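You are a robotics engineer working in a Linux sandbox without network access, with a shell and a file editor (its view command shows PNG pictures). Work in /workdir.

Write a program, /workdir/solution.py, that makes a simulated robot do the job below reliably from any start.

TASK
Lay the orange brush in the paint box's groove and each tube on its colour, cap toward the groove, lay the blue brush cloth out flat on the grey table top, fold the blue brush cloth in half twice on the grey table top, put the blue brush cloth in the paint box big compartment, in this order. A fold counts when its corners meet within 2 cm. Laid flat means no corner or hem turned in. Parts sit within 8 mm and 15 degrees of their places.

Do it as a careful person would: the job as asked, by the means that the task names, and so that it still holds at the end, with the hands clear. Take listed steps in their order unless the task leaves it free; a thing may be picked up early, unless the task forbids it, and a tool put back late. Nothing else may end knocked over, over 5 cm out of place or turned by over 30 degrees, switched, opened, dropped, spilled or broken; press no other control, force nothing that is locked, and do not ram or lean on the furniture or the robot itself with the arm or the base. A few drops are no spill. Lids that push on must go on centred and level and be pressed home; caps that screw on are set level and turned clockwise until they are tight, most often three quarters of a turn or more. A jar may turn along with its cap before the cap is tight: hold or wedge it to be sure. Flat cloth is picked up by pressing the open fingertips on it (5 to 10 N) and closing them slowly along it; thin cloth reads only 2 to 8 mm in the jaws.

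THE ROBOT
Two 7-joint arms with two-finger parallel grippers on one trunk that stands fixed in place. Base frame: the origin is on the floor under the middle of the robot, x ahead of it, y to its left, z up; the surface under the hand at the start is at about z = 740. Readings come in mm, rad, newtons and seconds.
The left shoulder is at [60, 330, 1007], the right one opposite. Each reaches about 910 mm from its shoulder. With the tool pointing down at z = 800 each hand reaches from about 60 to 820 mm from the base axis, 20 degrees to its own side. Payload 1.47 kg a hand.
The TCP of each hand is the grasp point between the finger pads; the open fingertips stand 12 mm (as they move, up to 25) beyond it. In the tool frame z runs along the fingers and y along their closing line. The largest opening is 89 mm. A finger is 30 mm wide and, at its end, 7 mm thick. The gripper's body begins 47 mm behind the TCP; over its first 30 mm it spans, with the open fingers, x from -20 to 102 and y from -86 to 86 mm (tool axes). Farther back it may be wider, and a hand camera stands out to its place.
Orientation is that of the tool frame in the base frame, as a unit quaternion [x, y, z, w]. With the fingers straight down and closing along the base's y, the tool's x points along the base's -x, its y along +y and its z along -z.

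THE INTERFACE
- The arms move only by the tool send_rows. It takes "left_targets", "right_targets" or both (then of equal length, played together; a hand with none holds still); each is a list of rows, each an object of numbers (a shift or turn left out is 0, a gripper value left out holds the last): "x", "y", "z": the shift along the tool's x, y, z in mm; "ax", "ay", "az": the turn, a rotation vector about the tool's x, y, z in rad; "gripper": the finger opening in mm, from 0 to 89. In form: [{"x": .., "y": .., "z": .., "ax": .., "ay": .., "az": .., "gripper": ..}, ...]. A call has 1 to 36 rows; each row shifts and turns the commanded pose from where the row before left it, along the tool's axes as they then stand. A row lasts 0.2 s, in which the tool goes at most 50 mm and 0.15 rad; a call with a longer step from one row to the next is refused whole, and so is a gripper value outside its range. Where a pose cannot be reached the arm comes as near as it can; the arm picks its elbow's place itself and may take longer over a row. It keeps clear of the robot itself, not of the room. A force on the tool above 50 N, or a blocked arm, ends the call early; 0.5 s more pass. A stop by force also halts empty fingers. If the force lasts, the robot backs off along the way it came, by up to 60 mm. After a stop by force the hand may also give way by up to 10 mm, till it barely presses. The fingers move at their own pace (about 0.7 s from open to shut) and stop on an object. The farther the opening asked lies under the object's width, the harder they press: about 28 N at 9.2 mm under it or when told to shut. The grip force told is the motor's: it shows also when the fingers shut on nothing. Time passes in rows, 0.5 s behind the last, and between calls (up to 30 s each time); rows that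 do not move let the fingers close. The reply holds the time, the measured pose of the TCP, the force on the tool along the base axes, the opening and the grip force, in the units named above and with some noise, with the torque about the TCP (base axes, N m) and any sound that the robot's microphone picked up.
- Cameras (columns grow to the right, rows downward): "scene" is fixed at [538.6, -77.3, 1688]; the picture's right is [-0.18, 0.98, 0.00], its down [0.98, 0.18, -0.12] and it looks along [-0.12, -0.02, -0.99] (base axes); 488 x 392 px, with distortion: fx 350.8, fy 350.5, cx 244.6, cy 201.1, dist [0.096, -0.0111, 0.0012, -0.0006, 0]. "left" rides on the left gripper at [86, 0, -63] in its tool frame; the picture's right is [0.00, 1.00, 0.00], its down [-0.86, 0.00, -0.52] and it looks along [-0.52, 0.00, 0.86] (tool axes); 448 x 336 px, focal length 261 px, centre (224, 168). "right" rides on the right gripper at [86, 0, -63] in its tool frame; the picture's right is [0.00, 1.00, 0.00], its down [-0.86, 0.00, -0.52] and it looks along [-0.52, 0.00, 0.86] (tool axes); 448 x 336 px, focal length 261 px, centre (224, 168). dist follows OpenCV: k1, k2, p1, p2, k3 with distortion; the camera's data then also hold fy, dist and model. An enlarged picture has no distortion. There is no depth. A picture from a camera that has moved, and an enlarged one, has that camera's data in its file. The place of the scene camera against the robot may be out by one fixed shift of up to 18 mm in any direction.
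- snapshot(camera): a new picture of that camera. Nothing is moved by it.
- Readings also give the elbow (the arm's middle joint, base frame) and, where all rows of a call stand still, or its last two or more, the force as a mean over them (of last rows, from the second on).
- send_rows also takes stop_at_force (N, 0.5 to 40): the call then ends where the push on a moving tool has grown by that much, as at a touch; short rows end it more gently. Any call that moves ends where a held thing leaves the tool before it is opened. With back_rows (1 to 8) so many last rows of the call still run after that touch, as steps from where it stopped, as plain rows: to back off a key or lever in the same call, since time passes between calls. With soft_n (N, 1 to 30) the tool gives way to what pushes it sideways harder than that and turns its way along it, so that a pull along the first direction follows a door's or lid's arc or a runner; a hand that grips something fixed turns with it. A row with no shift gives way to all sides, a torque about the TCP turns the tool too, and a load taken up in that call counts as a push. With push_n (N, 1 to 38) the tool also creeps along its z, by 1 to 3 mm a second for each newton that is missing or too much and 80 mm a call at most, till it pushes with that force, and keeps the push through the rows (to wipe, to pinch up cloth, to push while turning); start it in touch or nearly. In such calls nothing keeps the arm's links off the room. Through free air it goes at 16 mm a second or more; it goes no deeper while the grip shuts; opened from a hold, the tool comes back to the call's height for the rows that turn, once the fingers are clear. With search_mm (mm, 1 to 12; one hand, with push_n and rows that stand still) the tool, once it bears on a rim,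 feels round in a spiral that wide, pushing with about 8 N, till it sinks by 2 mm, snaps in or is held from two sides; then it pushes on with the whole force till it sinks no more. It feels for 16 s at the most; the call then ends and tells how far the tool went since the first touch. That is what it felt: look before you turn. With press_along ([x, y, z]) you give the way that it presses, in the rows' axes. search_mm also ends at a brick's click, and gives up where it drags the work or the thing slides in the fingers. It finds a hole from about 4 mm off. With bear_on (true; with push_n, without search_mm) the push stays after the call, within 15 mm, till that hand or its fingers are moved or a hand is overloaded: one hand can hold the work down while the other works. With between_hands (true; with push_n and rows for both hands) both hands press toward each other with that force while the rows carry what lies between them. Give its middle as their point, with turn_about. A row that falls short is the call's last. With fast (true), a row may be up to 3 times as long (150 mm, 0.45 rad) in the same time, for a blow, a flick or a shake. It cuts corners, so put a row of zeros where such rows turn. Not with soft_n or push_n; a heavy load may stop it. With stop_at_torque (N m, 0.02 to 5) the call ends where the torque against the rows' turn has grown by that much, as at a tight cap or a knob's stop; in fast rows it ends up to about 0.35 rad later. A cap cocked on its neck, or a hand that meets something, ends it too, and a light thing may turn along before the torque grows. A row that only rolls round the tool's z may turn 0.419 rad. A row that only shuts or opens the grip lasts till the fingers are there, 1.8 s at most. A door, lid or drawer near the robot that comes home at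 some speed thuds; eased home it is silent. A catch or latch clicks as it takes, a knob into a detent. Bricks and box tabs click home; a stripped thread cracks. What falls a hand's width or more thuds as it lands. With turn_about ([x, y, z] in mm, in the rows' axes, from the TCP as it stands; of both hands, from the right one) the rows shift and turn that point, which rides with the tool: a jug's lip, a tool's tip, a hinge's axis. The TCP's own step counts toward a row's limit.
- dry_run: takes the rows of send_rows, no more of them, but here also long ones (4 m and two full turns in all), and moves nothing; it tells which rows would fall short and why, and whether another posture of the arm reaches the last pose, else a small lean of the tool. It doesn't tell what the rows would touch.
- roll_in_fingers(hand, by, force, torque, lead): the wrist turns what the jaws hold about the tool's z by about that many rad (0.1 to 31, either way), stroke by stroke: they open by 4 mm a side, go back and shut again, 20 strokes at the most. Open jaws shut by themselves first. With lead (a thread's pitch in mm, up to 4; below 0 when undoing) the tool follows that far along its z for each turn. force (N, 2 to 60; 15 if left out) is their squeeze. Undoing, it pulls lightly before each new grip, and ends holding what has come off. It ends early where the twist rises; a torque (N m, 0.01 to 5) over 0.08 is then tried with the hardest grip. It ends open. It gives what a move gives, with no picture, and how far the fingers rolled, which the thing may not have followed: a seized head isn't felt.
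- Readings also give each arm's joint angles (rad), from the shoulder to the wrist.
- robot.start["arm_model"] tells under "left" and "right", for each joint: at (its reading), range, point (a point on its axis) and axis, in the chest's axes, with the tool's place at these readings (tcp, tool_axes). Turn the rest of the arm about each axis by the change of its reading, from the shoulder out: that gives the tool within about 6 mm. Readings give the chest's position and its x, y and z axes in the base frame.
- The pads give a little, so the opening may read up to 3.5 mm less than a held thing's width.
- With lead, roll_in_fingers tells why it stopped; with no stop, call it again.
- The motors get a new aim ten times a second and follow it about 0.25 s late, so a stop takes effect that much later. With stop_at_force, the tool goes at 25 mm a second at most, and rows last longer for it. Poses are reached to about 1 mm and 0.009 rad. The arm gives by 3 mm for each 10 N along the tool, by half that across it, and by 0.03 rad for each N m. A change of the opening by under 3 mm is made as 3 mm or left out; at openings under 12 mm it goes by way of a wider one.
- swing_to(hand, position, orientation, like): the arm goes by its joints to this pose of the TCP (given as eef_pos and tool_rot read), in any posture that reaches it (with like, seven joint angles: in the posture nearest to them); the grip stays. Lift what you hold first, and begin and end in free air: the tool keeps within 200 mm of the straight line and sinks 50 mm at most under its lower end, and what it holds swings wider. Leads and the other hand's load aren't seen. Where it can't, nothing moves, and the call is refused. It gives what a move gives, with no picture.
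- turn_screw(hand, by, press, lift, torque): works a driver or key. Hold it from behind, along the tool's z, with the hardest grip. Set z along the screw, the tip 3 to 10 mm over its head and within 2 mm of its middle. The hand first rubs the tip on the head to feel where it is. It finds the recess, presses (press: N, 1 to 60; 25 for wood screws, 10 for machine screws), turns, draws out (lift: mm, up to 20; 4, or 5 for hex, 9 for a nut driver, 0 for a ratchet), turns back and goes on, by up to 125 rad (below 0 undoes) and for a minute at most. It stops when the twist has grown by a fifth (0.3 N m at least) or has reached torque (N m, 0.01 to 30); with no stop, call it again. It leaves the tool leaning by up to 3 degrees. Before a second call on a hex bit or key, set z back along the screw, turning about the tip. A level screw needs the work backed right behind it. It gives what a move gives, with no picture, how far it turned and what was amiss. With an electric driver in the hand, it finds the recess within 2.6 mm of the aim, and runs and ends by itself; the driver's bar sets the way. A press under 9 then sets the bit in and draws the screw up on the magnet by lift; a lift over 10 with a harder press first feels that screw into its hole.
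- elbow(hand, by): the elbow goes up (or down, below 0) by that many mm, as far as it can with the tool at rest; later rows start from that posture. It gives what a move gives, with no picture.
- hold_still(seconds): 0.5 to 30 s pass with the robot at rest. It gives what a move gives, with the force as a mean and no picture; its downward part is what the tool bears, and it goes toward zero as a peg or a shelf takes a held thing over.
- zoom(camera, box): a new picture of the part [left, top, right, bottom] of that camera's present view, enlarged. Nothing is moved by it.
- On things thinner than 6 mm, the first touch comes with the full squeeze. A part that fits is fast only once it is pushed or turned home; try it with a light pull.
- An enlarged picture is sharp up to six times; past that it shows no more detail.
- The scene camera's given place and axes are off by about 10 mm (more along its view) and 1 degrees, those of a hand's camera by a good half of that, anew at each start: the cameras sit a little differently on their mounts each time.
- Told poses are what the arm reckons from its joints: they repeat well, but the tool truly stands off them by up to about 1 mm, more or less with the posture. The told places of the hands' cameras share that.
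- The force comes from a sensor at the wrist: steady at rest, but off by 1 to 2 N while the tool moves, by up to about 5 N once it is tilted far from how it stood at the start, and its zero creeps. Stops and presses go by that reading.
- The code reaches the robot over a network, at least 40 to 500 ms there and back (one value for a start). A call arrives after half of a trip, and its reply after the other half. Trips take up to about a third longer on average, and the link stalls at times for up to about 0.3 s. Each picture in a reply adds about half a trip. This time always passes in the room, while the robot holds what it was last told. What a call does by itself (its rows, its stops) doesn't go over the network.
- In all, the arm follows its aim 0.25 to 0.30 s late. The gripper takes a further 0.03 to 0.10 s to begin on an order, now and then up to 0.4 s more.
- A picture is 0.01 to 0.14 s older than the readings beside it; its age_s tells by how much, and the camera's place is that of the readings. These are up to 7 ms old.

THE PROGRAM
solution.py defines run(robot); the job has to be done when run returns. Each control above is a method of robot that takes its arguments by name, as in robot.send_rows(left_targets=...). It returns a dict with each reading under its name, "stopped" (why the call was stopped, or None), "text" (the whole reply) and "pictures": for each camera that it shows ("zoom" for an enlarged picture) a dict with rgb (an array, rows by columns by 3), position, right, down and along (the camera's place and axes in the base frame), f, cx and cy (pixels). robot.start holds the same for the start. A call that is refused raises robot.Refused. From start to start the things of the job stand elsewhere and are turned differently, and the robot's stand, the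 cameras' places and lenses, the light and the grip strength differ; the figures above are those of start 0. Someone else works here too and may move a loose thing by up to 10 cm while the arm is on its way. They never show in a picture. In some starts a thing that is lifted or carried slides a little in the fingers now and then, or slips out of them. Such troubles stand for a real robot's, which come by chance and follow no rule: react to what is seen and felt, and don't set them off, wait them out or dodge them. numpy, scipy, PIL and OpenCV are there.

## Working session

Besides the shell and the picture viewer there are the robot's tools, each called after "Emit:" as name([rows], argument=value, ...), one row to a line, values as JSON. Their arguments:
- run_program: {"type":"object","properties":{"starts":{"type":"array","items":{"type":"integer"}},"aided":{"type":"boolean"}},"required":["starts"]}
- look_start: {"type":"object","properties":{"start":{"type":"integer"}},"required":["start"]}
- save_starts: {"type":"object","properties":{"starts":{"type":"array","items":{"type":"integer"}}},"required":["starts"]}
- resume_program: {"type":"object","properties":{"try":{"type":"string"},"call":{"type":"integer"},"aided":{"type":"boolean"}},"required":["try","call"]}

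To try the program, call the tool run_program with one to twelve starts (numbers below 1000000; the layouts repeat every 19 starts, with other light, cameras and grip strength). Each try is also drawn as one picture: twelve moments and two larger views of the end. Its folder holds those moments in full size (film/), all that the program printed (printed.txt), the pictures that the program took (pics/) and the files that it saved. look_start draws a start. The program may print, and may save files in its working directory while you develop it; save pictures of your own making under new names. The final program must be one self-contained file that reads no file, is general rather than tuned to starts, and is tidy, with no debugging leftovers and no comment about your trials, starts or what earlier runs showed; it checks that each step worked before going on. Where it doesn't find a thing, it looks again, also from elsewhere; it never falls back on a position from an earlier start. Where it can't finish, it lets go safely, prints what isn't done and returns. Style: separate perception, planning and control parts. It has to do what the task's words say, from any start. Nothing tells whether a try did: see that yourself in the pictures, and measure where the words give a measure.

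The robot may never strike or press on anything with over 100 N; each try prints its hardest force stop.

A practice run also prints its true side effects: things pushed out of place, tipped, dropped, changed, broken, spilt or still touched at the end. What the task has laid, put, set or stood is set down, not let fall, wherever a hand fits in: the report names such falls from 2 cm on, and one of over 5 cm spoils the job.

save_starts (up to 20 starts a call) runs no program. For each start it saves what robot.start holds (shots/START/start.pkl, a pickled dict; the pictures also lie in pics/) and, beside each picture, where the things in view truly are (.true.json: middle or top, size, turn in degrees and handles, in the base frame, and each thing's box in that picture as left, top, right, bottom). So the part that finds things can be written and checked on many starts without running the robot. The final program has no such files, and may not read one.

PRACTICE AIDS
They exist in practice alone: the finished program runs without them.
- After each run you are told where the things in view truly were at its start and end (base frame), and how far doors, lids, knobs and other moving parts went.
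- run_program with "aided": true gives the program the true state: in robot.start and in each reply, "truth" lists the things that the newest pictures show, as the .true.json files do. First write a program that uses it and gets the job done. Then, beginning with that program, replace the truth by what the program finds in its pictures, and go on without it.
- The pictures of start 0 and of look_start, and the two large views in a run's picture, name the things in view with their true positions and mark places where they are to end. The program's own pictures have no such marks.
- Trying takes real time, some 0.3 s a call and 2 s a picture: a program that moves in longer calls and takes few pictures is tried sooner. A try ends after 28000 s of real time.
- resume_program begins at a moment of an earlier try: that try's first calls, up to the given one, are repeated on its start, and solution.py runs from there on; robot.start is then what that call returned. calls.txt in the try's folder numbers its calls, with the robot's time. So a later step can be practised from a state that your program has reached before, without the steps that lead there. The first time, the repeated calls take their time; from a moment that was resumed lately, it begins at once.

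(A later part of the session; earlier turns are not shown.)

Emit:
run_program(starts=[343,347,348,315,316,328,344,360,304,322], aided=true)

```text
start 343: the program ran to its end; ended at 895 s after 443 calls; force stops 0; side effects: none; picture: runs/065_start343/film.png
truly, at the start (base frame, mm): white small tube middle [548.0, 246.0, 754.0], turned -90.0 degrees; yellow small tube middle [444.0, 114.0, 754.0], turned 90.0 degrees; red small tube middle [548.0, 114.0, 754.0], turned 90.0 degrees; green small tube middle [444.0, 246.0, 754.0], turned -90.0 degrees; blue small tube middle [496.0, 114.0, 754.0], turned 90.0 degrees; black small tube middle [496.0, 246.0, 754.0], turned -90.0 degrees; orange brush middle [589.0, 180.0, 752.0], turned -90.0 degrees; blue brush cloth middle [754.0, 210.0, 745.0], its own corners [[567.0, 351.0, 741.0], [580.0, 63.0, 752.0], [932.0, 63.0, 741.0], [928.0, 365.0, 741.0]], 100% lying open; grey table top top [572.0, -270.0, 740.0], turned 90.0 degrees; paint box big compartment top [512.0, 180.0, 746.0], turned -90.0 degrees; canvas key middle [441.0, 419.0, 759.0], turned -180.0 degrees; canvas key middle [493.0, 419.0, 759.0], turned -180.0 degrees; canvas key middle [389.0, 419.0, 759.0], turned -180.0 degrees; paint box middle [438.0, 180.0, 753.0], turned -90.0 degrees; key rest middle [415.0, 455.0, 748.0], turned -90.0 degrees; canvas key middle [441.0, 499.0, 759.0], turned 180.0 degrees
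truly, at the end (base frame, mm): white small tube middle [548.0, 246.0, 754.0], turned -90.0 degrees; yellow small tube middle [444.0, 114.0, 754.0], turned 90.0 degrees; red small tube middle [548.0, 114.0, 754.0], turned 90.0 degrees; green small tube middle [444.0, 246.0, 754.0], turned -90.0 degrees; blue small tube middle [496.0, 114.0, 754.0], turned 90.0 degrees; black small tube middle [496.0, 246.0, 754.0], turned -90.0 degrees; orange brush middle [589.0, 180.0, 752.0], turned -90.0 degrees; blue brush cloth middle [487.0, -152.0, 741.0], its own corners [[304.0, 6.0, 741.0], [302.0, -298.0, 741.0], [663.0, -302.0, 741.0], [664.0, -2.0, 741.0]], 100% lying open; grey table top top [572.0, -270.0, 740.0], turned 90.0 degrees; paint box big compartment top [512.0, 180.0, 746.0], turned -90.0 degrees; key rest middle [415.0, 455.0, 748.0], turned -90.0 degrees; canvas key middle [441.0, 419.0, 759.0], turned -180.0 degrees; canvas key middle [493.0, 419.0, 759.0], turned -180.0 degrees

start 347: the program ran to its end; ended at 843 s after 415 calls; force stops 0; side effects: none; picture: runs/065_start347/film.png
truly, at the start (base frame, mm): white small tube middle [548.0, 246.0, 754.0], turned -90.0 degrees; yellow small tube middle [444.0, 114.0, 754.0], turned 90.0 degrees; red small tube middle [548.0, 115.0, 754.0], turned 90.0 degrees; green small tube middle [444.0, 246.0, 754.0], turned -90.0 degrees; blue small tube middle [496.0, 114.0, 754.0], turned 90.0 degrees; black small tube middle [496.0, 246.0, 754.0], turned -90.0 degrees; orange brush middle [589.0, 181.0, 752.0], turned -90.0 degrees; blue brush cloth middle [745.0, 186.0, 745.0], its own corners [[542.0, 306.0, 762.0], [589.0, 16.0, 757.0], [943.0, 66.0, 741.0], [894.0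, 364.0, 741.0]], 100% lying open; grey table top top [573.0, -270.0, 740.0], turned 90.0 degrees; paint box big compartment top [512.0, 180.0, 746.0], turned -90.0 degrees; paint box middle [438.0, 180.0, 753.0], turned -90.0 degrees; canvas key middle [389.0, 419.0, 759.0], turned -180.0 degrees; canvas key middle [337.0, 419.0, 759.0], turned -180.0 degrees; canvas key middle [441.0, 419.0, 759.0], turned -180.0 degrees; canvas key middle [493.0, 419.0, 759.0], turned -180.0 degrees; key rest middle [415.0, 455.0, 748.0], turned -90.0 degrees
truly, at the end (base frame, mm): white small tube middle [548.0, 246.0, 754.0], turned -90.0 degrees; yellow small tube middle [444.0, 114.0, 754.0], turned 90.0 degrees; red small tube middle [548.0, 115.0, 754.0], turned 90.0 degrees; green small tube middle [444.0, 246.0, 754.0], turned -90.0 degrees; blue small tube middle [496.0, 114.0, 754.0], turned 90.0 degrees; black small tube middle [496.0, 246.0, 754.0], turned -90.0 degrees; orange brush middle [589.0, 181.0, 752.0], turned -90.0 degrees; blue brush cloth middle [456.0, -154.0, 741.0], its own corners [[272.0, 0.0, 741.0], [268.0, -297.0, 741.0], [630.0, -305.0, 741.0], [633.0, -3.0, 741.0]], 100% lying open; grey table top top [573.0, -270.0, 740.0], turned 90.0 degrees; paint box big compartment top [512.0, 180.0, 746.0], turned -90.0 degrees; canvas key middle [337.0, 499.0, 759.0], turned -180.0 degrees; canvas key middle [389.0, 499.0, 759.0], turned -180.0 degrees; canvas key middle [441.0, 499.0, 759.0], turned -180.0 degrees; canvas key middle [337.0, 419.0, 759.0], turned -180.0 degrees; canvas key middle [389.0, 419.0, 759.0], turned -180.0 degrees; key rest middle [415.0, 455.0, 748.0], turned -90.0 degrees

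start 348: the program ran to its end; ended at 874 s after 428 calls; force stops 0; side effects: none; picture: runs/065_start348/film.png
truly, at the start (base frame, mm): white small tube middle [548.0, 246.0, 754.0], turned -90.0 degrees; yellow small tube middle [444.0, 114.0, 754.0], turned 90.0 degrees; red small tube middle [548.0, 115.0, 754.0], turned 90.0 degrees; green small tube middle [444.0, 246.0, 754.0], turned -90.0 degrees; blue small tube middle [496.0, 114.0, 754.0], turned 90.0 degrees; black small tube middle [496.0, 246.0, 754.0], turned -90.0 degrees; blue brush cloth middle [738.0, 120.0, 745.0], its own corners [[575.0, 291.0, 748.0], [542.0, 3.0, 741.0], [900.0, -44.0, 741.0], [925.0, 257.0, 741.0]], 100% lying open; grey table top top [573.0, -270.0, 740.0], turned 90.0 degrees; paint box big compartment top [512.0, 180.0, 746.0], turned -90.0 degrees; canvas key middle [493.0, 419.0, 759.0], turned -180.0 degrees; canvas key middle [441.0, 419.0, 759.0], turned -180.0 degrees; canvas key middle [389.0, 419.0, 759.0], turned -180.0 degrees; canvas key middle [493.0, 499.0, 759.0], turned -180.0 degrees; canvas key middle [441.0, 499.0, 759.0], turned -180.0 degrees; key rest middle [415.0, 455.0, 748.0], turned -90.0 degrees; canvas key middle [389.0, 499.0, 759.0], turned -180.0 degrees
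truly, at the end (base frame, mm): white small tube middle [548.0, 246.0, 754.0], turned -90.0 degrees; yellow small tube middle [444.0, 114.0, 754.0], turned 90.0 degrees; red small tube middle [548.0, 115.0, 754.0], turned 90.0 degrees; green small tube middle [444.0, 246.0, 754.0], turned -90.0 degrees; blue small tube middle [496.0, 114.0, 754.0], turned 90.0 degrees; black small tube middle [496.0, 246.0, 754.0], turned -90.0 degrees; orange brush middle [589.0, 181.0, 752.0], turned -90.0 degrees; blue brush cloth middle [449.0, -156.0, 741.0], its own corners [[265.0, 0.0, 741.0], [266.0, -301.0, 741.0], [625.0, -307.0, 741.0], [626.0, -4.0, 741.0]], 100% lying open; grey table top top [573.0, -270.0, 740.0], turned 90.0 degrees; paint box big compartment top [512.0, 180.0, 746.0], turned -90.0 degrees; canvas key middle [337.0, 499.0, 759.0], turned -180.0 degrees; canvas key middle [389.0, 499.0, 759.0], turned -180.0 degrees; canvas key middle [441.0, 499.0, 759.0], turned -180.0 degrees; canvas key middle [337.0, 419.0, 759.0], turned -180.0 degrees; canvas key middle [389.0, 419.0, 759.0], turned -180.0 degrees; key rest middle [415.0, 455.0, 748.0], turned -90.0 degrees

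start 315: the program ran to its end; ended at 857 s after 421 calls; force stops 0; side effects: none; picture: runs/065_start315/film.png
truly, at the start (base frame, mm): white small tube middle [548.0, 246.0, 754.0], turned -90.0 degrees; yellow small tube middle [444.0, 114.0, 754.0], turned 90.0 degrees; red small tube middle [548.0, 114.0, 754.0], turned 90.0 degrees; green small tube middle [444.0, 246.0, 754.0], turned -90.0 degrees; blue small tube middle [496.0, 114.0, 754.0], turned 90.0 degrees; black small tube middle [496.0, 246.0, 754.0], turned -90.0 degrees; orange brush middle [589.0, 180.0, 752.0], turned -90.0 degrees; blue brush cloth middle [758.0, 188.0, 745.0], its own corners [[555.0, 304.0, 762.0], [613.0, 12.0, 763.0], [921.0, 68.0, 741.0], [907.0, 365.0, 741.0]], 96% lying open; grey table top top [573.0, -270.0, 740.0], turned 90.0 degrees; paint box big compartment top [512.0, 180.0, 746.0], turned -90.0 degrees; paint box middle [438.0, 180.0, 753.0], turned -90.0 degrees; canvas key middle [389.0, 419.0, 759.0], turned -180.0 degrees; canvas key middle [441.0, 419.0, 759.0], turned -180.0 degrees; canvas key middle [337.0, 419.0, 759.0], turned -180.0 degrees; canvas key middle [493.0, 419.0, 759.0], turned -180.0 degrees; key rest middle [415.0, 455.0, 748.0], turned -90.0 degrees
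truly, at the end (base frame, mm): white small tube middle [548.0, 246.0, 754.0], turned -90.0 degrees; yellow small tube middle [444.0, 114.0, 754.0], turned 90.0 degrees; red small tube middle [548.0, 114.0, 754.0], turned 90.0 degrees; green small tube middle [444.0, 246.0, 754.0], turned -90.0 degrees; blue small tube middle [496.0, 114.0, 754.0], turned 90.0 degrees; black small tube middle [496.0, 246.0, 754.0], turned -90.0 degrees; orange brush middle [589.0, 180.0, 752.0], turned -90.0 degrees; blue brush cloth middle [454.0, -157.0, 741.0], its own corners [[270.0, -1.0, 741.0], [266.0, -301.0, 741.0], [628.0, -307.0, 741.0], [630.0, -6.0, 741.0]], 100% lying open; grey table top top [573.0, -270.0, 740.0], turned 90.0 degrees; paint box big compartment top [512.0, 180.0, 746.0], turned -90.0 degrees; canvas key middle [337.0, 499.0, 759.0], turned 180.0 degrees; canvas key middle [389.0, 499.0, 759.0], turned 180.0 degrees; canvas key middle [441.0, 499.0, 759.0], turned 180.0 degrees; canvas key middle [337.0, 419.0, 759.0], turned -180.0 degrees; canvas key middle [389.0, 419.0, 759.0], turned -180.0 degrees; key rest middle [415.0, 455.0, 748.0], turned -90.0 degrees

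start 316: the program ran to its end; ended at 970 s after 441 calls; force stops 0; side effects: none; picture: runs/065_start316/film.png
truly, at the start (base frame, mm): white small tube middle [548.0, 246.0, 754.0], turned -90.0 degrees; yellow small tube middle [444.0, 114.0, 754.0], turned 90.0 degrees; red small tube middle [548.0, 115.0, 754.0], turned 90.0 degrees; green small tube middle [444.0, 246.0, 754.0], turned -90.0 degrees; blue small tube middle [496.0, 114.0, 754.0], turned 90.0 degrees; black small tube middle [496.0, 246.0, 754.0], turned -90.0 degrees; blue brush cloth middle [730.0, 127.0, 746.0], its own corners [[560.0, 292.0, 754.0], [538.0, 4.0, 741.0], [897.0, -32.0, 741.0], [912.0, 270.0, 741.0]], 100% lying open; grey table top top [573.0, -270.0, 740.0], turned 90.0 degrees; paint box big compartment top [512.0, 180.0, 746.0], turned -90.0 degrees; canvas key middle [441.0, 419.0, 759.0], turned -180.0 degrees; canvas key middle [389.0, 419.0, 759.0], turned -180.0 degrees; canvas key middle [493.0, 419.0, 759.0], turned -180.0 degrees; canvas key middle [337.0, 419.0, 759.0], turned -180.0 degrees; key rest middle [415.0, 455.0, 748.0], turned -90.0 degrees; canvas key middle [441.0, 499.0, 759.0], turned -180.0 degrees; canvas key middle [389.0, 499.0, 759.0], turned -180.0 degrees
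truly, at the end (base frame, mm): white small tube middle [548.0, 246.0, 754.0], turned -90.0 degrees; yellow small tube middle [444.0, 114.0, 754.0], turned 90.0 degrees; red small tube middle [548.0, 115.0, 754.0], turned 90.0 degrees; green small tube middle [444.0, 246.0, 754.0], turned -90.0 degrees; blue small tube middle [496.0, 114.0, 754.0], turned 90.0 degrees; black small tube middle [496.0, 246.0, 754.0], turned -90.0 degrees; orange brush middle [589.0, 181.0, 752.0], turned -90.0 degrees; blue brush cloth middle [452.0, -156.0, 741.0], its own corners [[268.0, 1.0, 741.0], [265.0, -299.0, 741.0], [627.0, -307.0, 741.0], [628.0, -5.0, 741.0]], 100% lying open; grey table top top [573.0, -270.0, 740.0], turned 90.0 degrees; paint box big compartment top [512.0, 180.0, 746.0], turned -90.0 degrees; canvas key middle [337.0, 499.0, 759.0], turned -180.0 degrees; canvas key middle [389.0, 499.0, 759.0], turned -180.0 degrees; canvas key middle [337.0, 419.0, 759.0], turned -180.0 degrees; canvas key middle [389.0, 419.0, 759.0], turned -180.0 degrees; key rest middle [415.0, 455.0, 748.0], turned -90.0 degrees; canvas key middle [441.0, 419.0, 759.0], turned -180.0 degrees

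start 328: the program ran to its end; ended at 871 s after 411 calls; force stops 0; side effects: none; picture: runs/065_start328/film.png
truly, at the start (base frame, mm): white small tube middle [548.0, 246.0, 754.0], turned -90.0 degrees; yellow small tube middle [444.0, 114.0, 754.0], turned 90.0 degrees; red small tube middle [548.0, 114.0, 754.0], turned 90.0 degrees; green small tube middle [444.0, 246.0, 754.0], turned -90.0 degrees; blue small tube middle [496.0, 114.0, 754.0], turned 90.0 degrees; black small tube middle [496.0, 246.0, 754.0], turned -90.0 degrees; orange brush middle [589.0, 180.0, 752.0], turned -90.0 degrees; blue brush cloth middle [746.0, 185.0, 745.0], its own corners [[542.0, 306.0, 762.0], [589.0, 16.0, 757.0], [943.0, 65.0, 741.0], [894.0, 364.0, 741.0]], 100% lying open; grey table top top [572.0, -270.0, 740.0], turned 90.0 degrees; paint box big compartment top [512.0, 180.0, 746.0], turned -90.0 degrees; canvas key middle [493.0, 419.0, 759.0], turned -180.0 degrees; canvas key middle [441.0, 419.0, 759.0], turned -180.0 degrees; canvas key middle [389.0, 419.0, 759.0], turned -180.0 degrees; paint box middle [438.0, 180.0, 753.0], turned -90.0 degrees; key rest middle [415.0, 455.0, 748.0], turned -90.0 degrees; canvas key middle [337.0, 419.0, 759.0], turned -180.0 degrees
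truly, at the end (base frame, mm): white small tube middle [548.0, 246.0, 754.0], turned -90.0 degrees; yellow small tube middle [444.0, 114.0, 754.0], turned 90.0 degrees; red small tube middle [548.0, 114.0, 754.0], turned 90.0 degrees; green small tube middle [444.0, 246.0, 754.0], turned -90.0 degrees; blue small tube middle [496.0, 114.0, 754.0], turned 90.0 degrees; black small tube middle [496.0, 246.0, 754.0], turned -90.0 degrees; orange brush middle [589.0, 180.0, 752.0], turned -90.0 degrees; blue brush cloth middle [454.0, -157.0, 741.0], its own corners [[270.0, -1.0, 741.0], [267.0, -301.0, 741.0], [628.0, -306.0, 741.0], [630.0, -6.0, 741.0]], 100% lying open; grey table top top [572.0, -270.0, 740.0], turned 90.0 degrees; paint box big compartment top [512.0, 180.0, 746.0], turned -90.0 degrees; canvas key middle [337.0, 499.0, 759.0], turned 180.0 degrees; canvas key middle [389.0, 499.0, 759.0], turned 180.0 degrees; canvas key middle [441.0, 499.0, 759.0], turned 180.0 degrees; canvas key middle [337.0, 419.0, 759.0], turned -180.0 degrees; canvas key middle [389.0, 419.0, 759.0], turned -180.0 degrees; key rest middle [415.0, 455.0, 748.0], turned -90.0 degrees

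start 344: the program ran to its end; ended at 843 s after 423 calls; force stops 0; side effects: none; picture: runs/065_start344/film.png
truly, at the start (base frame, mm): white small tube middle [548.0, 246.0, 754.0], turned -90.0 degrees; yellow small tube middle [444.0, 114.0, 754.0], turned 90.0 degrees; red small tube middle [548.0, 115.0, 754.0], turned 90.0 degrees; green small tube middle [444.0, 246.0, 754.0], turned -90.0 degrees; blue small tube middle [496.0, 114.0, 754.0], turned 90.0 degrees; black small tube middle [496.0, 246.0, 754.0], turned -90.0 degrees; orange brush middle [589.0, 181.0, 752.0], turned -90.0 degrees; blue brush cloth middle [725.0, 130.0, 746.0], its own corners [[531.0, 264.0, 764.0], [553.0, -23.0, 741.0], [915.0, -2.0, 741.0], [882.0, 299.0, 741.0]], 100% lying open; grey table top top [573.0, -270.0, 740.0], turned 90.0 degrees; paint box big compartment top [512.0, 180.0, 746.0], turned -90.0 degrees; canvas key middle [337.0, 419.0, 759.0], turned -180.0 degrees; canvas key middle [389.0, 419.0, 759.0], turned -180.0 degrees; canvas key middle [441.0, 419.0, 759.0], turned -180.0 degrees; paint box middle [438.0, 180.0, 753.0], turned -90.0 degrees; canvas key middle [493.0, 419.0, 759.0], turned -180.0 degrees; key rest middle [415.0, 455.0, 748.0], turned -90.0 degrees
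truly, at the end (base frame, mm): white small tube middle [548.0, 246.0, 754.0], turned -90.0 degrees; yellow small tube middle [444.0, 114.0, 754.0], turned 90.0 degrees; red small tube middle [548.0, 115.0, 754.0], turned 90.0 degrees; green small tube middle [444.0, 246.0, 754.0], turned -90.0 degrees; blue small tube middle [496.0, 114.0, 754.0], turned 90.0 degrees; black small tube middle [496.0, 246.0, 754.0], turned -90.0 degrees; orange brush middle [589.0, 181.0, 752.0], turned -90.0 degrees; blue brush cloth middle [453.0, -158.0, 741.0], its own corners [[270.0, -2.0, 741.0], [266.0, -301.0, 741.0], [628.0, -310.0, 741.0], [630.0, -7.0, 741.0]], 100% lying open; grey table top top [573.0, -270.0, 740.0], turned 90.0 degrees; paint box big compartment top [512.0, 180.0, 746.0], turned -90.0 degrees; canvas key middle [337.0, 499.0, 759.0], turned -180.0 degrees; canvas key middle [389.0, 499.0, 759.0], turned -180.0 degrees; canvas key middle [441.0, 499.0, 759.0], turned -180.0 degrees; canvas key middle [337.0, 419.0, 759.0], turned -180.0 degrees; canvas key middle [389.0, 419.0, 759.0], turned -180.0 degrees; key rest middle [415.0, 455.0, 748.0], turned -90.0 degrees

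start 360: the program ran to its end; ended at 827 s after 413 calls; force stops 0; side effects: none; picture: runs/065_start360/film.png
truly, at the start (base frame, mm): white small tube middle [548.0, 196.0, 754.0], turned -90.0 degrees; yellow small tube middle [444.0, 64.0, 754.0], turned 90.0 degrees; red small tube middle [548.0, 65.0, 754.0], turned 90.0 degrees; green small tube middle [444.0, 196.0, 754.0], turned -90.0 degrees; blue small tube middle [496.0, 64.0, 754.0], turned 90.0 degrees; black small tube middle [496.0, 196.0, 754.0], turned -90.0 degrees; blue brush cloth middle [724.0, 151.0, 747.0], its own corners [[533.0, 292.0, 759.0], [552.0, 1.0, 768.0], [908.0, 12.0, 741.0], [888.0, 314.0, 741.0]], 100% lying open; grey table top top [573.0, -320.0, 740.0], turned 90.0 degrees; paint box big compartment top [512.0, 130.0, 746.0], turned -90.0 degrees; canvas key middle [389.0, 369.0, 759.0], turned -180.0 degrees; canvas key middle [441.0, 369.0, 759.0], turned -180.0 degrees; canvas key middle [337.0, 369.0, 759.0], turned -180.0 degrees; paint box middle [438.0, 130.0, 753.0], turned -90.0 degrees; canvas key middle [493.0, 369.0, 759.0], turned -180.0 degrees; key rest middle [415.0, 405.0, 748.0], turned -90.0 degrees; canvas key middle [389.0, 449.0, 759.0], turned -180.0 degrees
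truly, at the end (base frame, mm): white small tube middle [548.0, 196.0, 754.0], turned -90.0 degrees; yellow small tube middle [444.0, 64.0, 754.0], turned 90.0 degrees; red small tube middle [548.0, 65.0, 754.0], turned 90.0 degrees; green small tube middle [444.0, 196.0, 754.0], turned -90.0 degrees; blue small tube middle [496.0, 64.0, 754.0], turned 90.0 degrees; black small tube middle [496.0, 196.0, 754.0], turned -90.0 degrees; orange brush middle [589.0, 131.0, 752.0], turned -90.0 degrees; blue brush cloth middle [450.0, -205.0, 741.0], its own corners [[265.0, -49.0, 741.0], [263.0, -348.0, 741.0], [624.0, -357.0, 741.0], [627.0, -54.0, 741.0]], 100% lying open; grey table top top [573.0, -320.0, 740.0], turned 90.0 degrees; paint box big compartment top [512.0, 130.0, 746.0], turned -90.0 degrees; canvas key middle [337.0, 449.0, 759.0], turned -180.0 degrees; canvas key middle [389.0, 449.0, 759.0], turned -180.0 degrees; canvas key middle [441.0, 449.0, 759.0], turned -180.0 degrees; long stretcher bar middle [275.0, 710.0, 757.0], turned 90.0 degrees; canvas key middle [337.0, 369.0, 759.0], turned -180.0 degrees; key rest middle [415.0, 405.0, 748.0], turned -90.0 degrees

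start 304: the program ran to its end; ended at 828 s after 423 calls; force stops 0; side effects: none; picture: runs/065_start304/film.png
truly, at the start (base frame, mm): white small tube middle [548.0, 146.0, 754.0], turned -90.0 degrees; yellow small tube middle [444.0, 14.0, 754.0], turned 90.0 degrees; red small tube middle [548.0, 15.0, 754.0], turned 90.0 degrees; green small tube middle [444.0, 146.0, 754.0], turned -90.0 degrees; blue small tube middle [496.0, 14.0, 754.0], turned 90.0 degrees; black small tube middle [496.0, 146.0, 754.0], turned -90.0 degrees; blue brush cloth middle [714.0, 22.0, 747.0], its own corners [[559.0, 201.0, 751.0], [513.0, -79.0, 741.0], [867.0, -151.0, 741.0], [907.0, 149.0, 741.0]], 100% lying open; grey table top top [573.0, -370.0, 740.0], turned 90.0 degrees; paint box big compartment top [512.0, 80.0, 746.0], turned -90.0 degrees; paint box middle [438.0, 80.0, 753.0], turned -90.0 degrees; canvas key middle [441.0, 319.0, 759.0], turned -180.0 degrees; canvas key middle [389.0, 319.0, 759.0], turned -180.0 degrees; canvas key middle [493.0, 319.0, 759.0], turned -180.0 degrees; canvas key middle [337.0, 319.0, 759.0], turned -180.0 degrees; key rest middle [415.0, 355.0, 748.0], turned -90.0 degrees; canvas key middle [441.0, 399.0, 759.0], turned -180.0 degrees
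truly, at the end (base frame, mm): white small tube middle [548.0, 146.0, 754.0], turned -90.0 degrees; yellow small tube middle [444.0, 14.0, 754.0], turned 90.0 degrees; red small tube middle [548.0, 15.0, 754.0], turned 90.0 degrees; green small tube middle [444.0, 146.0, 754.0], turned -90.0 degrees; blue small tube middle [496.0, 14.0, 754.0], turned 90.0 degrees; black small tube middle [496.0, 146.0, 754.0], turned -90.0 degrees; orange brush middle [589.0, 81.0, 752.0], turned -90.0 degrees; blue brush cloth middle [431.0, -259.0, 741.0], its own corners [[248.0, -101.0, 741.0], [244.0, -402.0, 741.0], [605.0, -412.0, 741.0], [609.0, -109.0, 741.0]], 100% lying open; grey table top top [573.0, -370.0, 740.0], turned 90.0 degrees; paint box big compartment top [512.0, 80.0, 746.0], turned -90.0 degrees; long stretcher bar middle [275.0, 660.0, 757.0], turned 90.0 degrees; canvas key middle [337.0, 399.0, 759.0], turned -180.0 degrees; canvas key middle [389.0, 399.0, 759.0], turned -180.0 degrees; canvas key middle [441.0, 399.0, 759.0], turned -180.0 degrees; canvas key middle [493.0, 399.0, 759.0], turned -180.0 degrees; key rest middle [415.0, 355.0, 748.0], turned -90.0 degrees

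start 322: the program ran to its end; ended at 844 s after 424 calls; force stops 0; side effects: none; picture: runs/065_start322/film.png
truly, at the start (base frame, mm): white small tube middle [548.0, 196.0, 754.0], turned -90.0 degrees; yellow small tube middle [444.0, 64.0, 754.0], turned 90.0 degrees; red small tube middle [548.0, 65.0, 754.0], turned 90.0 degrees; green small tube middle [444.0, 196.0, 754.0], turned -90.0 degrees; blue small tube middle [496.0, 64.0, 754.0], turned 90.0 degrees; black small tube middle [496.0, 196.0, 754.0], turned -90.0 degrees; blue brush cloth middle [724.0, 151.0, 747.0], its own corners [[533.0, 292.0, 759.0], [552.0, 1.0, 768.0], [908.0, 12.0, 741.0], [888.0, 314.0, 741.0]], 100% lying open; grey table top top [573.0, -320.0, 740.0], turned 90.0 degrees; paint box big compartment top [512.0, 130.0, 746.0], turned -90.0 degrees; paint box middle [438.0, 130.0, 753.0], turned -90.0 degrees; canvas key middle [441.0, 369.0, 759.0], turned -180.0 degrees; canvas key middle [389.0, 369.0, 759.0], turned -180.0 degrees; canvas key middle [493.0, 369.0, 759.0], turned -180.0 degrees; canvas key middle [337.0, 369.0, 759.0], turned -180.0 degrees; key rest middle [415.0, 405.0, 748.0], turned -90.0 degrees; canvas key middle [441.0, 449.0, 759.0], turned -180.0 degrees
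truly, at the end (base frame, mm): white small tube middle [548.0, 196.0, 754.0], turned -90.0 degrees; yellow small tube middle [444.0, 64.0, 754.0], turned 90.0 degrees; red small tube middle [548.0, 65.0, 754.0], turned 90.0 degrees; green small tube middle [444.0, 196.0, 754.0], turned -90.0 degrees; blue small tube middle [496.0, 64.0, 754.0], turned 90.0 degrees; black small tube middle [496.0, 196.0, 754.0], turned -90.0 degrees; orange brush middle [589.0, 131.0, 752.0], turned -90.0 degrees; blue brush cloth middle [452.0, -207.0, 741.0], its own corners [[268.0, -51.0, 741.0], [265.0, -350.0, 741.0], [627.0, -359.0, 741.0], [629.0, -56.0, 741.0]], 100% lying open; grey table top top [573.0, -320.0, 740.0], turned 90.0 degrees; paint box big compartment top [512.0, 130.0, 746.0], turned -90.0 degrees; canvas key middle [337.0, 449.0, 759.0], turned -180.0 degrees; canvas key middle [389.0, 449.0, 759.0], turned -180.0 degrees; canvas key middle [441.0, 449.0, 759.0], turned -180.0 degrees; long stretcher bar middle [275.0, 710.0, 757.0], turned 90.0 degrees; canvas key middle [337.0, 369.0, 759.0], turned -180.0 degrees; key rest middle [415.0, 405.0, 748.0], turned -90.0 degrees
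```

```bash
cd /workdir && ls && ls runs | tail -5 && cat dev/x13.py && grep -h "RES [a-g][0-9]" runs/065*/log.txt | head -150
```

```text
dev
final_055.py
old_src_019
old_src_034
old_src_040
old_src_042
old_src_054
old_src_055
pics
runs
shots
solution.py
src
start0
v
065_start343
065_start344
065_start347
065_start348
065_start360
def try_pinch(job, tag, inset=24, opening=48, force=7, last=None, lift=8):
    A = job.arms; cloth = job.cloth; ahead = unit(cloth.side(FAR_LEFT) - cloth.side(NEAR_RIGHT)); P = {}; O = {}
    for hand, middle in (('left', cloth.middle(FAR_LEFT)), ('right', cloth.middle(NEAR_RIGHT))):
        O[hand] = -unit(cloth.centre - middle)
        P[hand] = Pinch(hand, middle - inset * O[hand], ahead, jaw_yaw(ahead, SIDE[hand] * 1.5 * PI), opening, False, force, (1.2, OPEN))
    C0 = np.array(_true('blue brush cloth')['own_corners'])[:, :2]; idx = quad_idx(C0); C0 = C0[idx]
    A.hover({h: p.pose(p.opening).at_height(HOVER_Z, p.opening) for h, p in P.items()}, twist=0.9)
    A.move({h: [p.pose(p.opening, 35)] for h, p in P.items()}, 25)
    A.move({h: [p.pose(p.opening, 4)] for h, p in P.items()}, 12)
    A.grip(P, [None] * 5, push_n=force); t0 = A.reading['time_s']
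    n = int(round(opening / 6)) + 1
    if last:
        A.grip(P, np.linspace(opening, 12, n - 2)[1:], push_n=force); A.grip(P, [None] * 4, push_n=last); A.grip(P, [6, 0, 0], push_n=last)
    else:
        A.grip(P, np.r_[np.linspace(opening, 0, n)[1:], 0, 0], push_n=force)
    dt = A.reading['time_s'] - t0; o1 = {h: A.opening(h) for h in P}
    if lift < 8: A.move({h: [A.aims[h].raised(6)] for h in P}, lift); A.move({h: [A.aims[h].raised(11)] for h in P}, 8)
    else: A.move({h: [A.aims[h].raised(15)] for h in P}, 8)
    for h in P:
        v = job.eyes.look(h); cv2.imwrite(f'peek_{tag}{h[0]}.png', v.pic['rgb'][100:250, 124:324, ::-1])
        pickle.dump(dict(pic=v.pic, held=P[h].held, out=O[h], ahead=ahead, mount=job.eyes.mounts[h], balance=job.eyes.balances[h]), open(f'hem_{tag}{h[0]}.pk', 'wb'))
    C = np.array(_true('blue brush cloth')['own_corners'])[:, :2][idx]; D = C - C0
    off = [(np.linalg.norm(C[a] - A.pose(h).p[:2]) - np.linalg.norm(C[b] - A.pose(h).p[:2])) for h, a, b in (('left', 0, 3), ('right', 1, 2))]
    print('RES', tag, f'dt{dt:.1f}', *[f'{o1[h]:.1f}>{A.opening(h):.1f}' for h in P], 'off', *np.round(off).astype(int), 'lat', *D[:, 1].round().astype(int), 'x', int(cloth.centre[0]))
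    A.move({h: [A.aims[h].raised(-8)] for h in P}, 8)
    A.move({h: [p.pose(o, up) for o, up in ((20, 6), (35, 6), (p.opening, 8), (p.opening, 60))] for h, p in P.items()}, 12)
def experiment(robot):
    job = Job(robot); job.survey(); job.uncover(); job.lay_flat()
    V = [('a', {}), ('b', dict(lift=1)), ('c', dict(opening=56, lift=1)), ('d', dict(opening=56, force=5, lift=1)), ('e', dict(opening=64, lift=1)), ('f', dict(opening=56, last=3, lift=1)), ('g', dict(opening=56, inset=17, lift=1))]
    k0 = int(abs(robot.start['left_eef_pos'][2]) * 10) % len(V); goal = folding_place(job.box)
    for k in range(14):
        name, kw = V[(k + k0) % len(V)]
        try_pinch(job, f'{name}{k:02d}', **kw)
        job.see_cloth('right', job.cloth.centre)
        if job.cloth.centre[0] < goal[0] + 186:
            def away(c):
                T = tracks_to_smooth(c); return {h: [t[0], np.array([goal[0] + 363, t[1][1] + goal[1] - c.centre[1]])] for h, t in T.items()}
            job.slide_cloth("right", away, PUSHING_YAWS, 15)
        else:
            job.slide_cloth("left", partial(tracks_to_spread, goal=goal - (15, 0)), PULLING_YAWS, 20)
        c = job.see_cloth("right", goal + (180, 0))
        if not c.measures(0, 8) or not c.is_flat():
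            print('RES notflat', c.lengths)
            job.slide_cloth("right", tracks_to_smooth, PUSHING_YAWS, 15); job.see_cloth("right", job.cloth.centre + (80, 0)); job.spread()
RES d00 dt5.0 2.4>2.4 2.4>2.4 off 3 -2 lat 1 -1 2 3 x 444
RES e01 dt10.1 2.4>2.4 6.8>2.8 off 5 4 lat -1 -2 -9 -7 x 464
RES f02 dt6.4 2.4>2.4 2.4>2.4 off 5 -3 lat 1 -5 4 5 x 426
RES g03 dt9.2 2.4>2.4 2.8>2.8 off 4 -4 lat -1 -2 1 4 x 463
RES a04 dt4.2 2.4>2.4 2.4>2.4 off 4 -3 lat 0 -3 3 3 x 426
RES b05 dt4.2 2.4>2.4 2.4>2.4 off 3 -2 lat -1 -2 1 5 x 462
RES c06 dt8.4 2.4>2.4 2.8>2.8 off 5 -2 lat 2 -1 1 1 x 426
RES d07 dt3.2 2.4>2.4 2.4>2.4 off 4 -1 lat -1 -1 1 4 x 463
RES e08 dt10.3 5.6>2.4 2.4>2.4 off 2 -2 lat 0 -1 3 3 x 427
RES f09 dt6.4 2.4>2.4 2.4>2.4 off 4 0 lat 0 -1 2 3 x 463
RES g10 dt4.6 2.4>2.4 2.4>2.4 off 2 -4 lat 0 -4 3 3 x 425
RES a11 dt3.5 2.4>2.4 2.4>2.4 off 3 -2 lat -1 -2 0 4 x 464
RES b12 dt8.0 5.6>2.4 2.4>2.4 off 3 -3 lat -1 -3 4 3 x 427
RES c13 dt4.6 2.4>2.4 2.4>2.4 off 2 -3 lat -2 -3 2 3 x 462
RES f00 dt6.0 2.4>2.4 2.4>2.4 off 5 0 lat 2 -1 1 3 x 460
RES g01 dt6.2 2.4>2.4 2.4>2.4 off 3 -3 lat -1 -2 0 2 x 482
RES a02 dt7.7 5.2>2.4 2.4>2.4 off 5 0 lat 2 -4 2 2 x 447
RES b03 dt8.9 5.6>2.4 2.4>2.4 off 5 -1 lat -1 -1 -1 3 x 483
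RES c04 dt4.2 2.4>2.4 2.4>2.4 off 3 -1 lat 2 -3 2 2 x 447
RES d05 dt3.5 2.4>2.4 2.4>2.4 off 5 1 lat 0 -1 -1 3 x 483
RES e06 dt8.2 5.6>2.4 2.4>2.4 off 4 0 lat 2 -3 1 2 x 447
RES f07 dt6.8 2.4>2.4 2.4>2.4 off 5 0 lat 0 -1 -1 4 x 484
RES g08 dt9.3 6.0>2.4 2.4>2.4 off 3 -2 lat 1 -3 0 1 x 447
RES a09 dt8.0 5.6>2.4 2.4>2.4 off 5 -1 lat 0 -2 0 3 x 483
RES b10 dt9.1 4.8>2.4 2.4>2.4 off 4 0 lat 2 -3 2 3 x 448
RES c11 dt8.4 4.8>2.4 2.4>2.4 off 4 0 lat 1 0 0 2 x 482
RES d12 dt3.6 2.4>2.4 2.4>2.4 off 4 0 lat 2 -2 2 2 x 447
RES e13 dt10.3 4.8>2.4 5.6>2.4 off 4 -1 lat 1 -1 0 3 x 482
RES d00 dt8.3 5.9>2.3 2.3>2.3 off -6 -5 lat 18 16 1 3 x 461
RES e01 dt4.4 2.7>2.3 2.3>2.3 off -15 -4 lat 17 16 4 5 x 462
RES f02 dt5.9 2.3>2.3 2.3>2.3 off 3 -1 lat 0 -1 4 4 x 447
RES g03 dt4.3 2.3>2.3 2.3>2.3 off 1 -4 lat -1 -1 -1 2 x 483
RES a04 dt9.0 5.1>2.3 2.3>2.3 off 4 -3 lat 0 -3 2 3 x 447
RES b05 dt9.4 4.7>2.3 2.3>2.3 off 1 -2 lat -1 -1 1 5 x 483
RES c06 dt9.5 4.7>2.3 2.3>2.3 off 1 -4 lat 1 -3 3 3 x 446
RES d07 dt3.4 2.3>2.3 2.3>2.3 off 5 -3 lat -1 -2 2 4 x 484
RES e08 dt10.2 4.7>2.3 2.3>2.3 off 0 -6 lat 1 -3 3 3 x 447
RES f09 dt10.5 5.9>2.3 2.3>2.3 off -28 0 lat 20 22 3 6 x 482
RES g10 dt3.8 2.3>2.3 2.3>2.3 off 2 -3 lat -2 -5 1 2 x 446
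RES a11 dt3.2 2.3>2.3 2.3>2.3 off 3 -3 lat 2 1 2 6 x 484
RES b12 dt3.5 2.3>2.3 2.3>2.3 off 6 -3 lat 2 1 7 6 x 447
RES c13 dt9.6 3.9>2.3 2.3>2.3 off 4 -3 lat -2 -1 1 3 x 484
RES b00 dt8.9 3.9>2.5 2.5>2.5 off 4 -1 lat 1 -3 2 2 x 465
RES c01 dt7.9 5.6>2.5 2.5>2.5 off 4 0 lat -1 -2 0 3 x 485
RES d02 dt4.9 2.5>2.5 2.5>2.5 off 5 -1 lat 3 -1 1 1 x 448
RES e03 dt10.1 4.8>2.5 2.5>2.5 off 4 -1 lat -1 -2 3 4 x 482
RES f04 dt6.8 2.5>2.5 2.5>2.5 off 4 -1 lat 0 -4 3 3 x 447
RES g05 dt7.8 3.6>2.5 2.5>2.5 off 3 -2 lat 0 0 0 2 x 482
RES a06 dt7.8 4.5>2.5 3.1>3.1 off 3 0 lat 1 -3 4 3 x 448
RES b07 dt3.2 2.5>2.5 2.5>2.5 off 3 -1 lat 0 -1 -2 2 x 483
RES c08 dt5.4 2.5>2.5 2.5>2.5 off 5 -2 lat 0 -2 2 3 x 448
RES d09 dt4.4 2.5>2.5 2.5>2.5 off 5 -1 lat -1 -1 0 4 x 482
RES e10 dt5.5 2.5>2.5 2.5>2.5 off 5 0 lat 1 -2 1 1 x 448
RES f11 dt6.6 2.5>2.5 2.5>2.5 off 5 0 lat 0 0 1 3 x 482
RES g12 dt4.7 2.5>2.5 2.5>2.5 off 2 -1 lat 1 -1 3 3 x 446
RES a13 dt4.3 2.5>2.5 2.5>2.5 off 3 -1 lat -2 -3 2 4 x 482
RES e00 dt10.1 4.0>2.3 2.3>2.3 off 3 -3 lat 2 -2 -1 3 x 460
RES f01 dt6.0 2.3>2.3 2.3>2.3 off 5 -2 lat 0 -2 0 3 x 484
RES g02 dt9.4 5.6>2.3 2.3>2.3 off 3 -2 lat 0 -4 1 4 x 446
RES a03 dt9.2 4.8>2.3 2.3>2.3 off 4 -2 lat 1 -1 -1 3 x 482
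RES b04 dt7.8 4.8>2.3 2.3>2.3 off 3 -1 lat -1 -3 1 4 x 447
RES c05 dt9.3 5.6>2.3 2.3>2.3 off 3 -1 lat -1 -2 2 3 x 483
RES d06 dt5.5 2.3>2.3 2.3>2.3 off 3 -1 lat 1 -5 1 3 x 445
RES e07 dt8.6 4.0>2.3 2.3>2.3 off 2 -1 lat -1 -2 0 4 x 483
RES f08 dt5.6 2.3>2.3 2.3>2.3 off 5 -2 lat 1 -4 1 3 x 446
RES g09 dt9.7 4.8>2.3 2.3>2.3 off 3 -4 lat 0 -2 0 3 x 484
RES a10 dt7.9 4.4>2.3 2.3>2.3 off 4 -3 lat 2 -2 1 3 x 447
RES b11 dt8.7 5.2>2.3 2.3>2.3 off 2 -1 lat 0 -1 1 4 x 482
RES c12 dt4.7 2.3>2.3 2.3>2.3 off 2 0 lat 1 -3 2 3 x 446
RES d13 dt5.0 2.3>2.3 2.3>2.3 off 5 -2 lat 0 -1 1 3 x 482
RES d00 dt4.7 2.7>2.4 2.4>2.4 off -4 -1 lat 11 6 2 2 x 462
RES e01 dt5.5 2.4>2.4 2.4>2.4 off 2 -5 lat 1 -4 2 2 x 463
RES f02 dt5.7 2.4>2.4 2.4>2.4 off 2 -4 lat -1 -1 1 2 x 483
RES g03 dt3.3 2.4>2.4 2.4>2.4 off 1 -5 lat 1 -2 2 2 x 447
RES a04 dt3.1 2.4>2.4 2.4>2.4 off 1 -4 lat 1 0 1 4 x 482
RES b05 dt4.3 2.4>2.4 2.4>2.4 off 1 -2 lat 1 -2 3 3 x 447
RES c06 dt3.3 2.4>2.4 2.4>2.4 off 1 -4 lat -1 -1 -1 2 x 482
RES d07 dt4.9 2.4>2.4 2.4>2.4 off 3 -3 lat 3 -3 3 2 x 447
RES e08 dt8.5 5.7>2.4 2.4>2.4 off -1 -2 lat 1 -1 1 4 x 482
RES f09 dt7.3 2.7>2.4 2.4>2.4 off -14 -3 lat 18 14 5 5 x 445
RES g10 dt4.7 2.4>2.4 2.4>2.4 off 0 -7 lat -3 -3 -2 2 x 484
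RES a11 dt4.5 2.4>2.4 2.4>2.4 off 4 -4 lat 0 -2 1 1 x 448
RES b12 dt4.3 2.4>2.4 2.4>2.4 off 2 -1 lat 0 -1 1 2 x 484
RES c13 dt4.9 2.4>2.4 2.4>2.4 off 3 -3 lat 1 -3 2 3 x 447
RES g00 dt9.6 2.3>2.3 2.3>2.3 off 2 -2 lat 4 -4 2 1 x 462
RES a01 dt13.6 4.3>2.3 2.3>2.3 off 3 -1 lat -1 -1 0 4 x 483
RES b02 dt9.6 2.3>2.3 2.3>2.3 off 2 -2 lat 1 -4 3 3 x 446
RES c03 dt9.2 2.3>2.3 2.6>2.6 off 2 -2 lat 0 -1 -1 4 x 482
RES d04 dt18.8 2.3>2.3 2.6>2.6 off 3 -3 lat 2 -3 3 3 x 446
RES e05 dt5.2 2.3>2.3 2.3>2.3 off 2 2 lat 1 -1 -4 -2 x 483
RES f06 dt6.4 2.3>2.3 2.3>2.3 off 3 -3 lat 3 0 2 3 x 447
RES g07 dt9.3 2.3>2.3 2.3>2.3 off 1 -3 lat 0 -1 0 5 x 483
RES a08 dt4.6 2.3>2.3 2.3>2.3 off 1 -1 lat 3 0 2 2 x 447
RES b09 dt4.4 2.3>2.3 2.3>2.3 off 3 -3 lat 1 -1 -1 2 x 482
RES c10 dt9.4 2.6>2.6 2.3>2.3 off 1 -2 lat 2 -1 2 2 x 446
RES d11 dt13.7 2.3>2.3 2.3>2.3 off 1 -2 lat 1 -1 -1 4 x 482
RES e12 dt5.4 2.3>2.3 2.3>2.3 off 2 -2 lat 1 -3 2 2 x 445
RES f13 dt11.7 2.6>2.6 2.3>2.3 off 3 -1 lat -1 -2 1 4 x 483
RES e00 dt10.2 6.0>2.4 4.3>2.4 off 1 -2 lat 1 -1 0 2 x 460
RES f01 dt5.6 2.9>2.4 2.4>2.4 off 1 -2 lat 0 -1 0 4 x 483
RES g02 dt8.0 6.0>2.4 4.8>2.4 off 0 -4 lat 3 -4 0 2 x 447
RES a03 dt8.8 5.5>2.4 6.0>2.4 off 2 -3 lat 0 -2 4 4 x 482
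RES b04 dt7.6 4.0>2.4 5.2>2.4 off 2 -2 lat 2 -4 2 3 x 447
RES c05 dt9.6 6.0>2.4 5.2>2.4 off 0 -3 lat 0 -1 2 3 x 483
RES d06 dt5.2 2.4>2.4 2.4>2.4 off 1 -2 lat 1 -2 2 2 x 446
RES e07 dt10.0 6.0>2.4 5.2>2.4 off 2 -2 lat 1 0 2 1 x 484
RES f08 dt5.6 2.4>2.4 2.4>2.4 off 1 -1 lat 2 -2 0 1 x 445
RES g09 dt9.4 6.0>2.4 5.5>2.4 off 1 -4 lat 0 -1 0 2 x 483
RES a10 dt8.4 4.8>2.4 4.0>2.4 off 2 -2 lat 2 -2 1 2 x 446
RES b11 dt8.8 5.5>2.4 2.4>2.4 off 1 -1 lat -1 -2 1 3 x 485
RES c12 dt9.3 6.0>2.4 5.2>2.4 off 2 -2 lat 1 -3 2 3 x 447
RES d13 dt4.0 2.4>2.4 2.4>2.4 off 2 -1 lat 0 -1 2 3 x 483
RES g00 dt4.7 2.4>2.4 2.4>2.4 off 5 0 lat 2 -2 -4 -3 x 464
RES a01 dt3.5 2.4>2.4 2.4>2.4 off 6 -2 lat 0 -1 2 5 x 484
RES b02 dt7.9 4.8>2.4 2.4>2.4 off 5 -1 lat 0 -1 2 3 x 446
RES c03 dt9.3 2.4>2.4 5.2>2.4 off 5 -19 lat -2 -4 2 4 x 484
RES d04 dt8.7 2.4>2.4 5.2>2.4 off 6 -21 lat -1 -4 3 3 x 447
RES e05 dt8.7 5.2>2.4 6.4>2.4 off 5 -5 lat 2 0 0 3 x 483
RES f06 dt10.9 2.4>2.4 4.8>2.4 off 7 -25 lat -4 -6 4 4 x 446
RES g07 dt4.7 2.4>2.4 2.4>2.4 off 6 -1 lat 0 -2 1 3 x 484
RES a08 dt4.3 2.4>2.4 2.4>2.4 off 7 -3 lat -1 -2 2 3 x 446
RES b09 dt7.7 5.2>2.4 2.4>2.4 off 6 -4 lat -1 -2 1 5 x 484
RES c10 dt7.9 2.4>2.4 6.0>2.4 off 4 -28 lat -6 -9 4 4 x 446
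RES d11 dt8.7 2.4>2.4 4.8>2.4 off 6 -20 lat -3 -3 0 3 x 484
RES e12 dt9.3 3.6>2.4 2.4>2.4 off 6 -5 lat 2 -2 2 2 x 446
RES f13 dt6.9 2.4>2.4 2.4>2.4 off 5 -7 lat -1 -3 1 3 x 484
RES d00 dt4.6 2.4>2.4 2.4>2.4 off 6 -1 lat 0 -2 3 2 x 464
RES e01 dt5.5 2.4>2.4 2.8>2.4 off 3 0 lat 0 0 0 3 x 486
RES f02 dt11.4 2.8>2.8 2.4>2.4 off 6 -2 lat 1 -4 2 1 x 446
RES g03 dt4.8 2.8>2.8 2.8>2.8 off 5 -1 lat -1 -1 0 3 x 482
RES a04 dt8.8 6.4>2.4 2.8>2.8 off 5 0 lat -1 -3 3 2 x 447
RES b05 dt8.8 6.4>2.4 2.8>2.8 off 4 -2 lat -2 -1 0 4 x 482
RES c06 dt5.2 2.8>2.8 2.8>2.4 off 4 0 lat 1 -2 2 2 x 447
RES d07 dt9.2 2.8>2.8 2.8>2.8 off 6 -2 lat -2 -1 1 4 x 483
RES e08 dt10.0 6.0>2.4 2.8>2.8 off 4 0 lat -1 -2 3 3 x 448
RES f09 dt6.9 2.8>2.4 2.4>2.4 off 6 0 lat -1 -2 0 4 x 482
RES g10 dt9.8 2.8>2.8 2.8>2.8 off 5 -1 lat 1 -2 3 3 x 447
RES a11 dt5.0 2.4>2.4 2.8>2.4 off 6 -2 lat -1 -1 0 3 x 483
RES b12 dt4.2 2.8>2.8 2.8>2.4 off 5 -1 lat -1 -2 2 2 x 448
RES c13 dt9.4 2.8>2.8 2.8>2.8 off 6 -2 lat -2 -3 1 2 x 484
```

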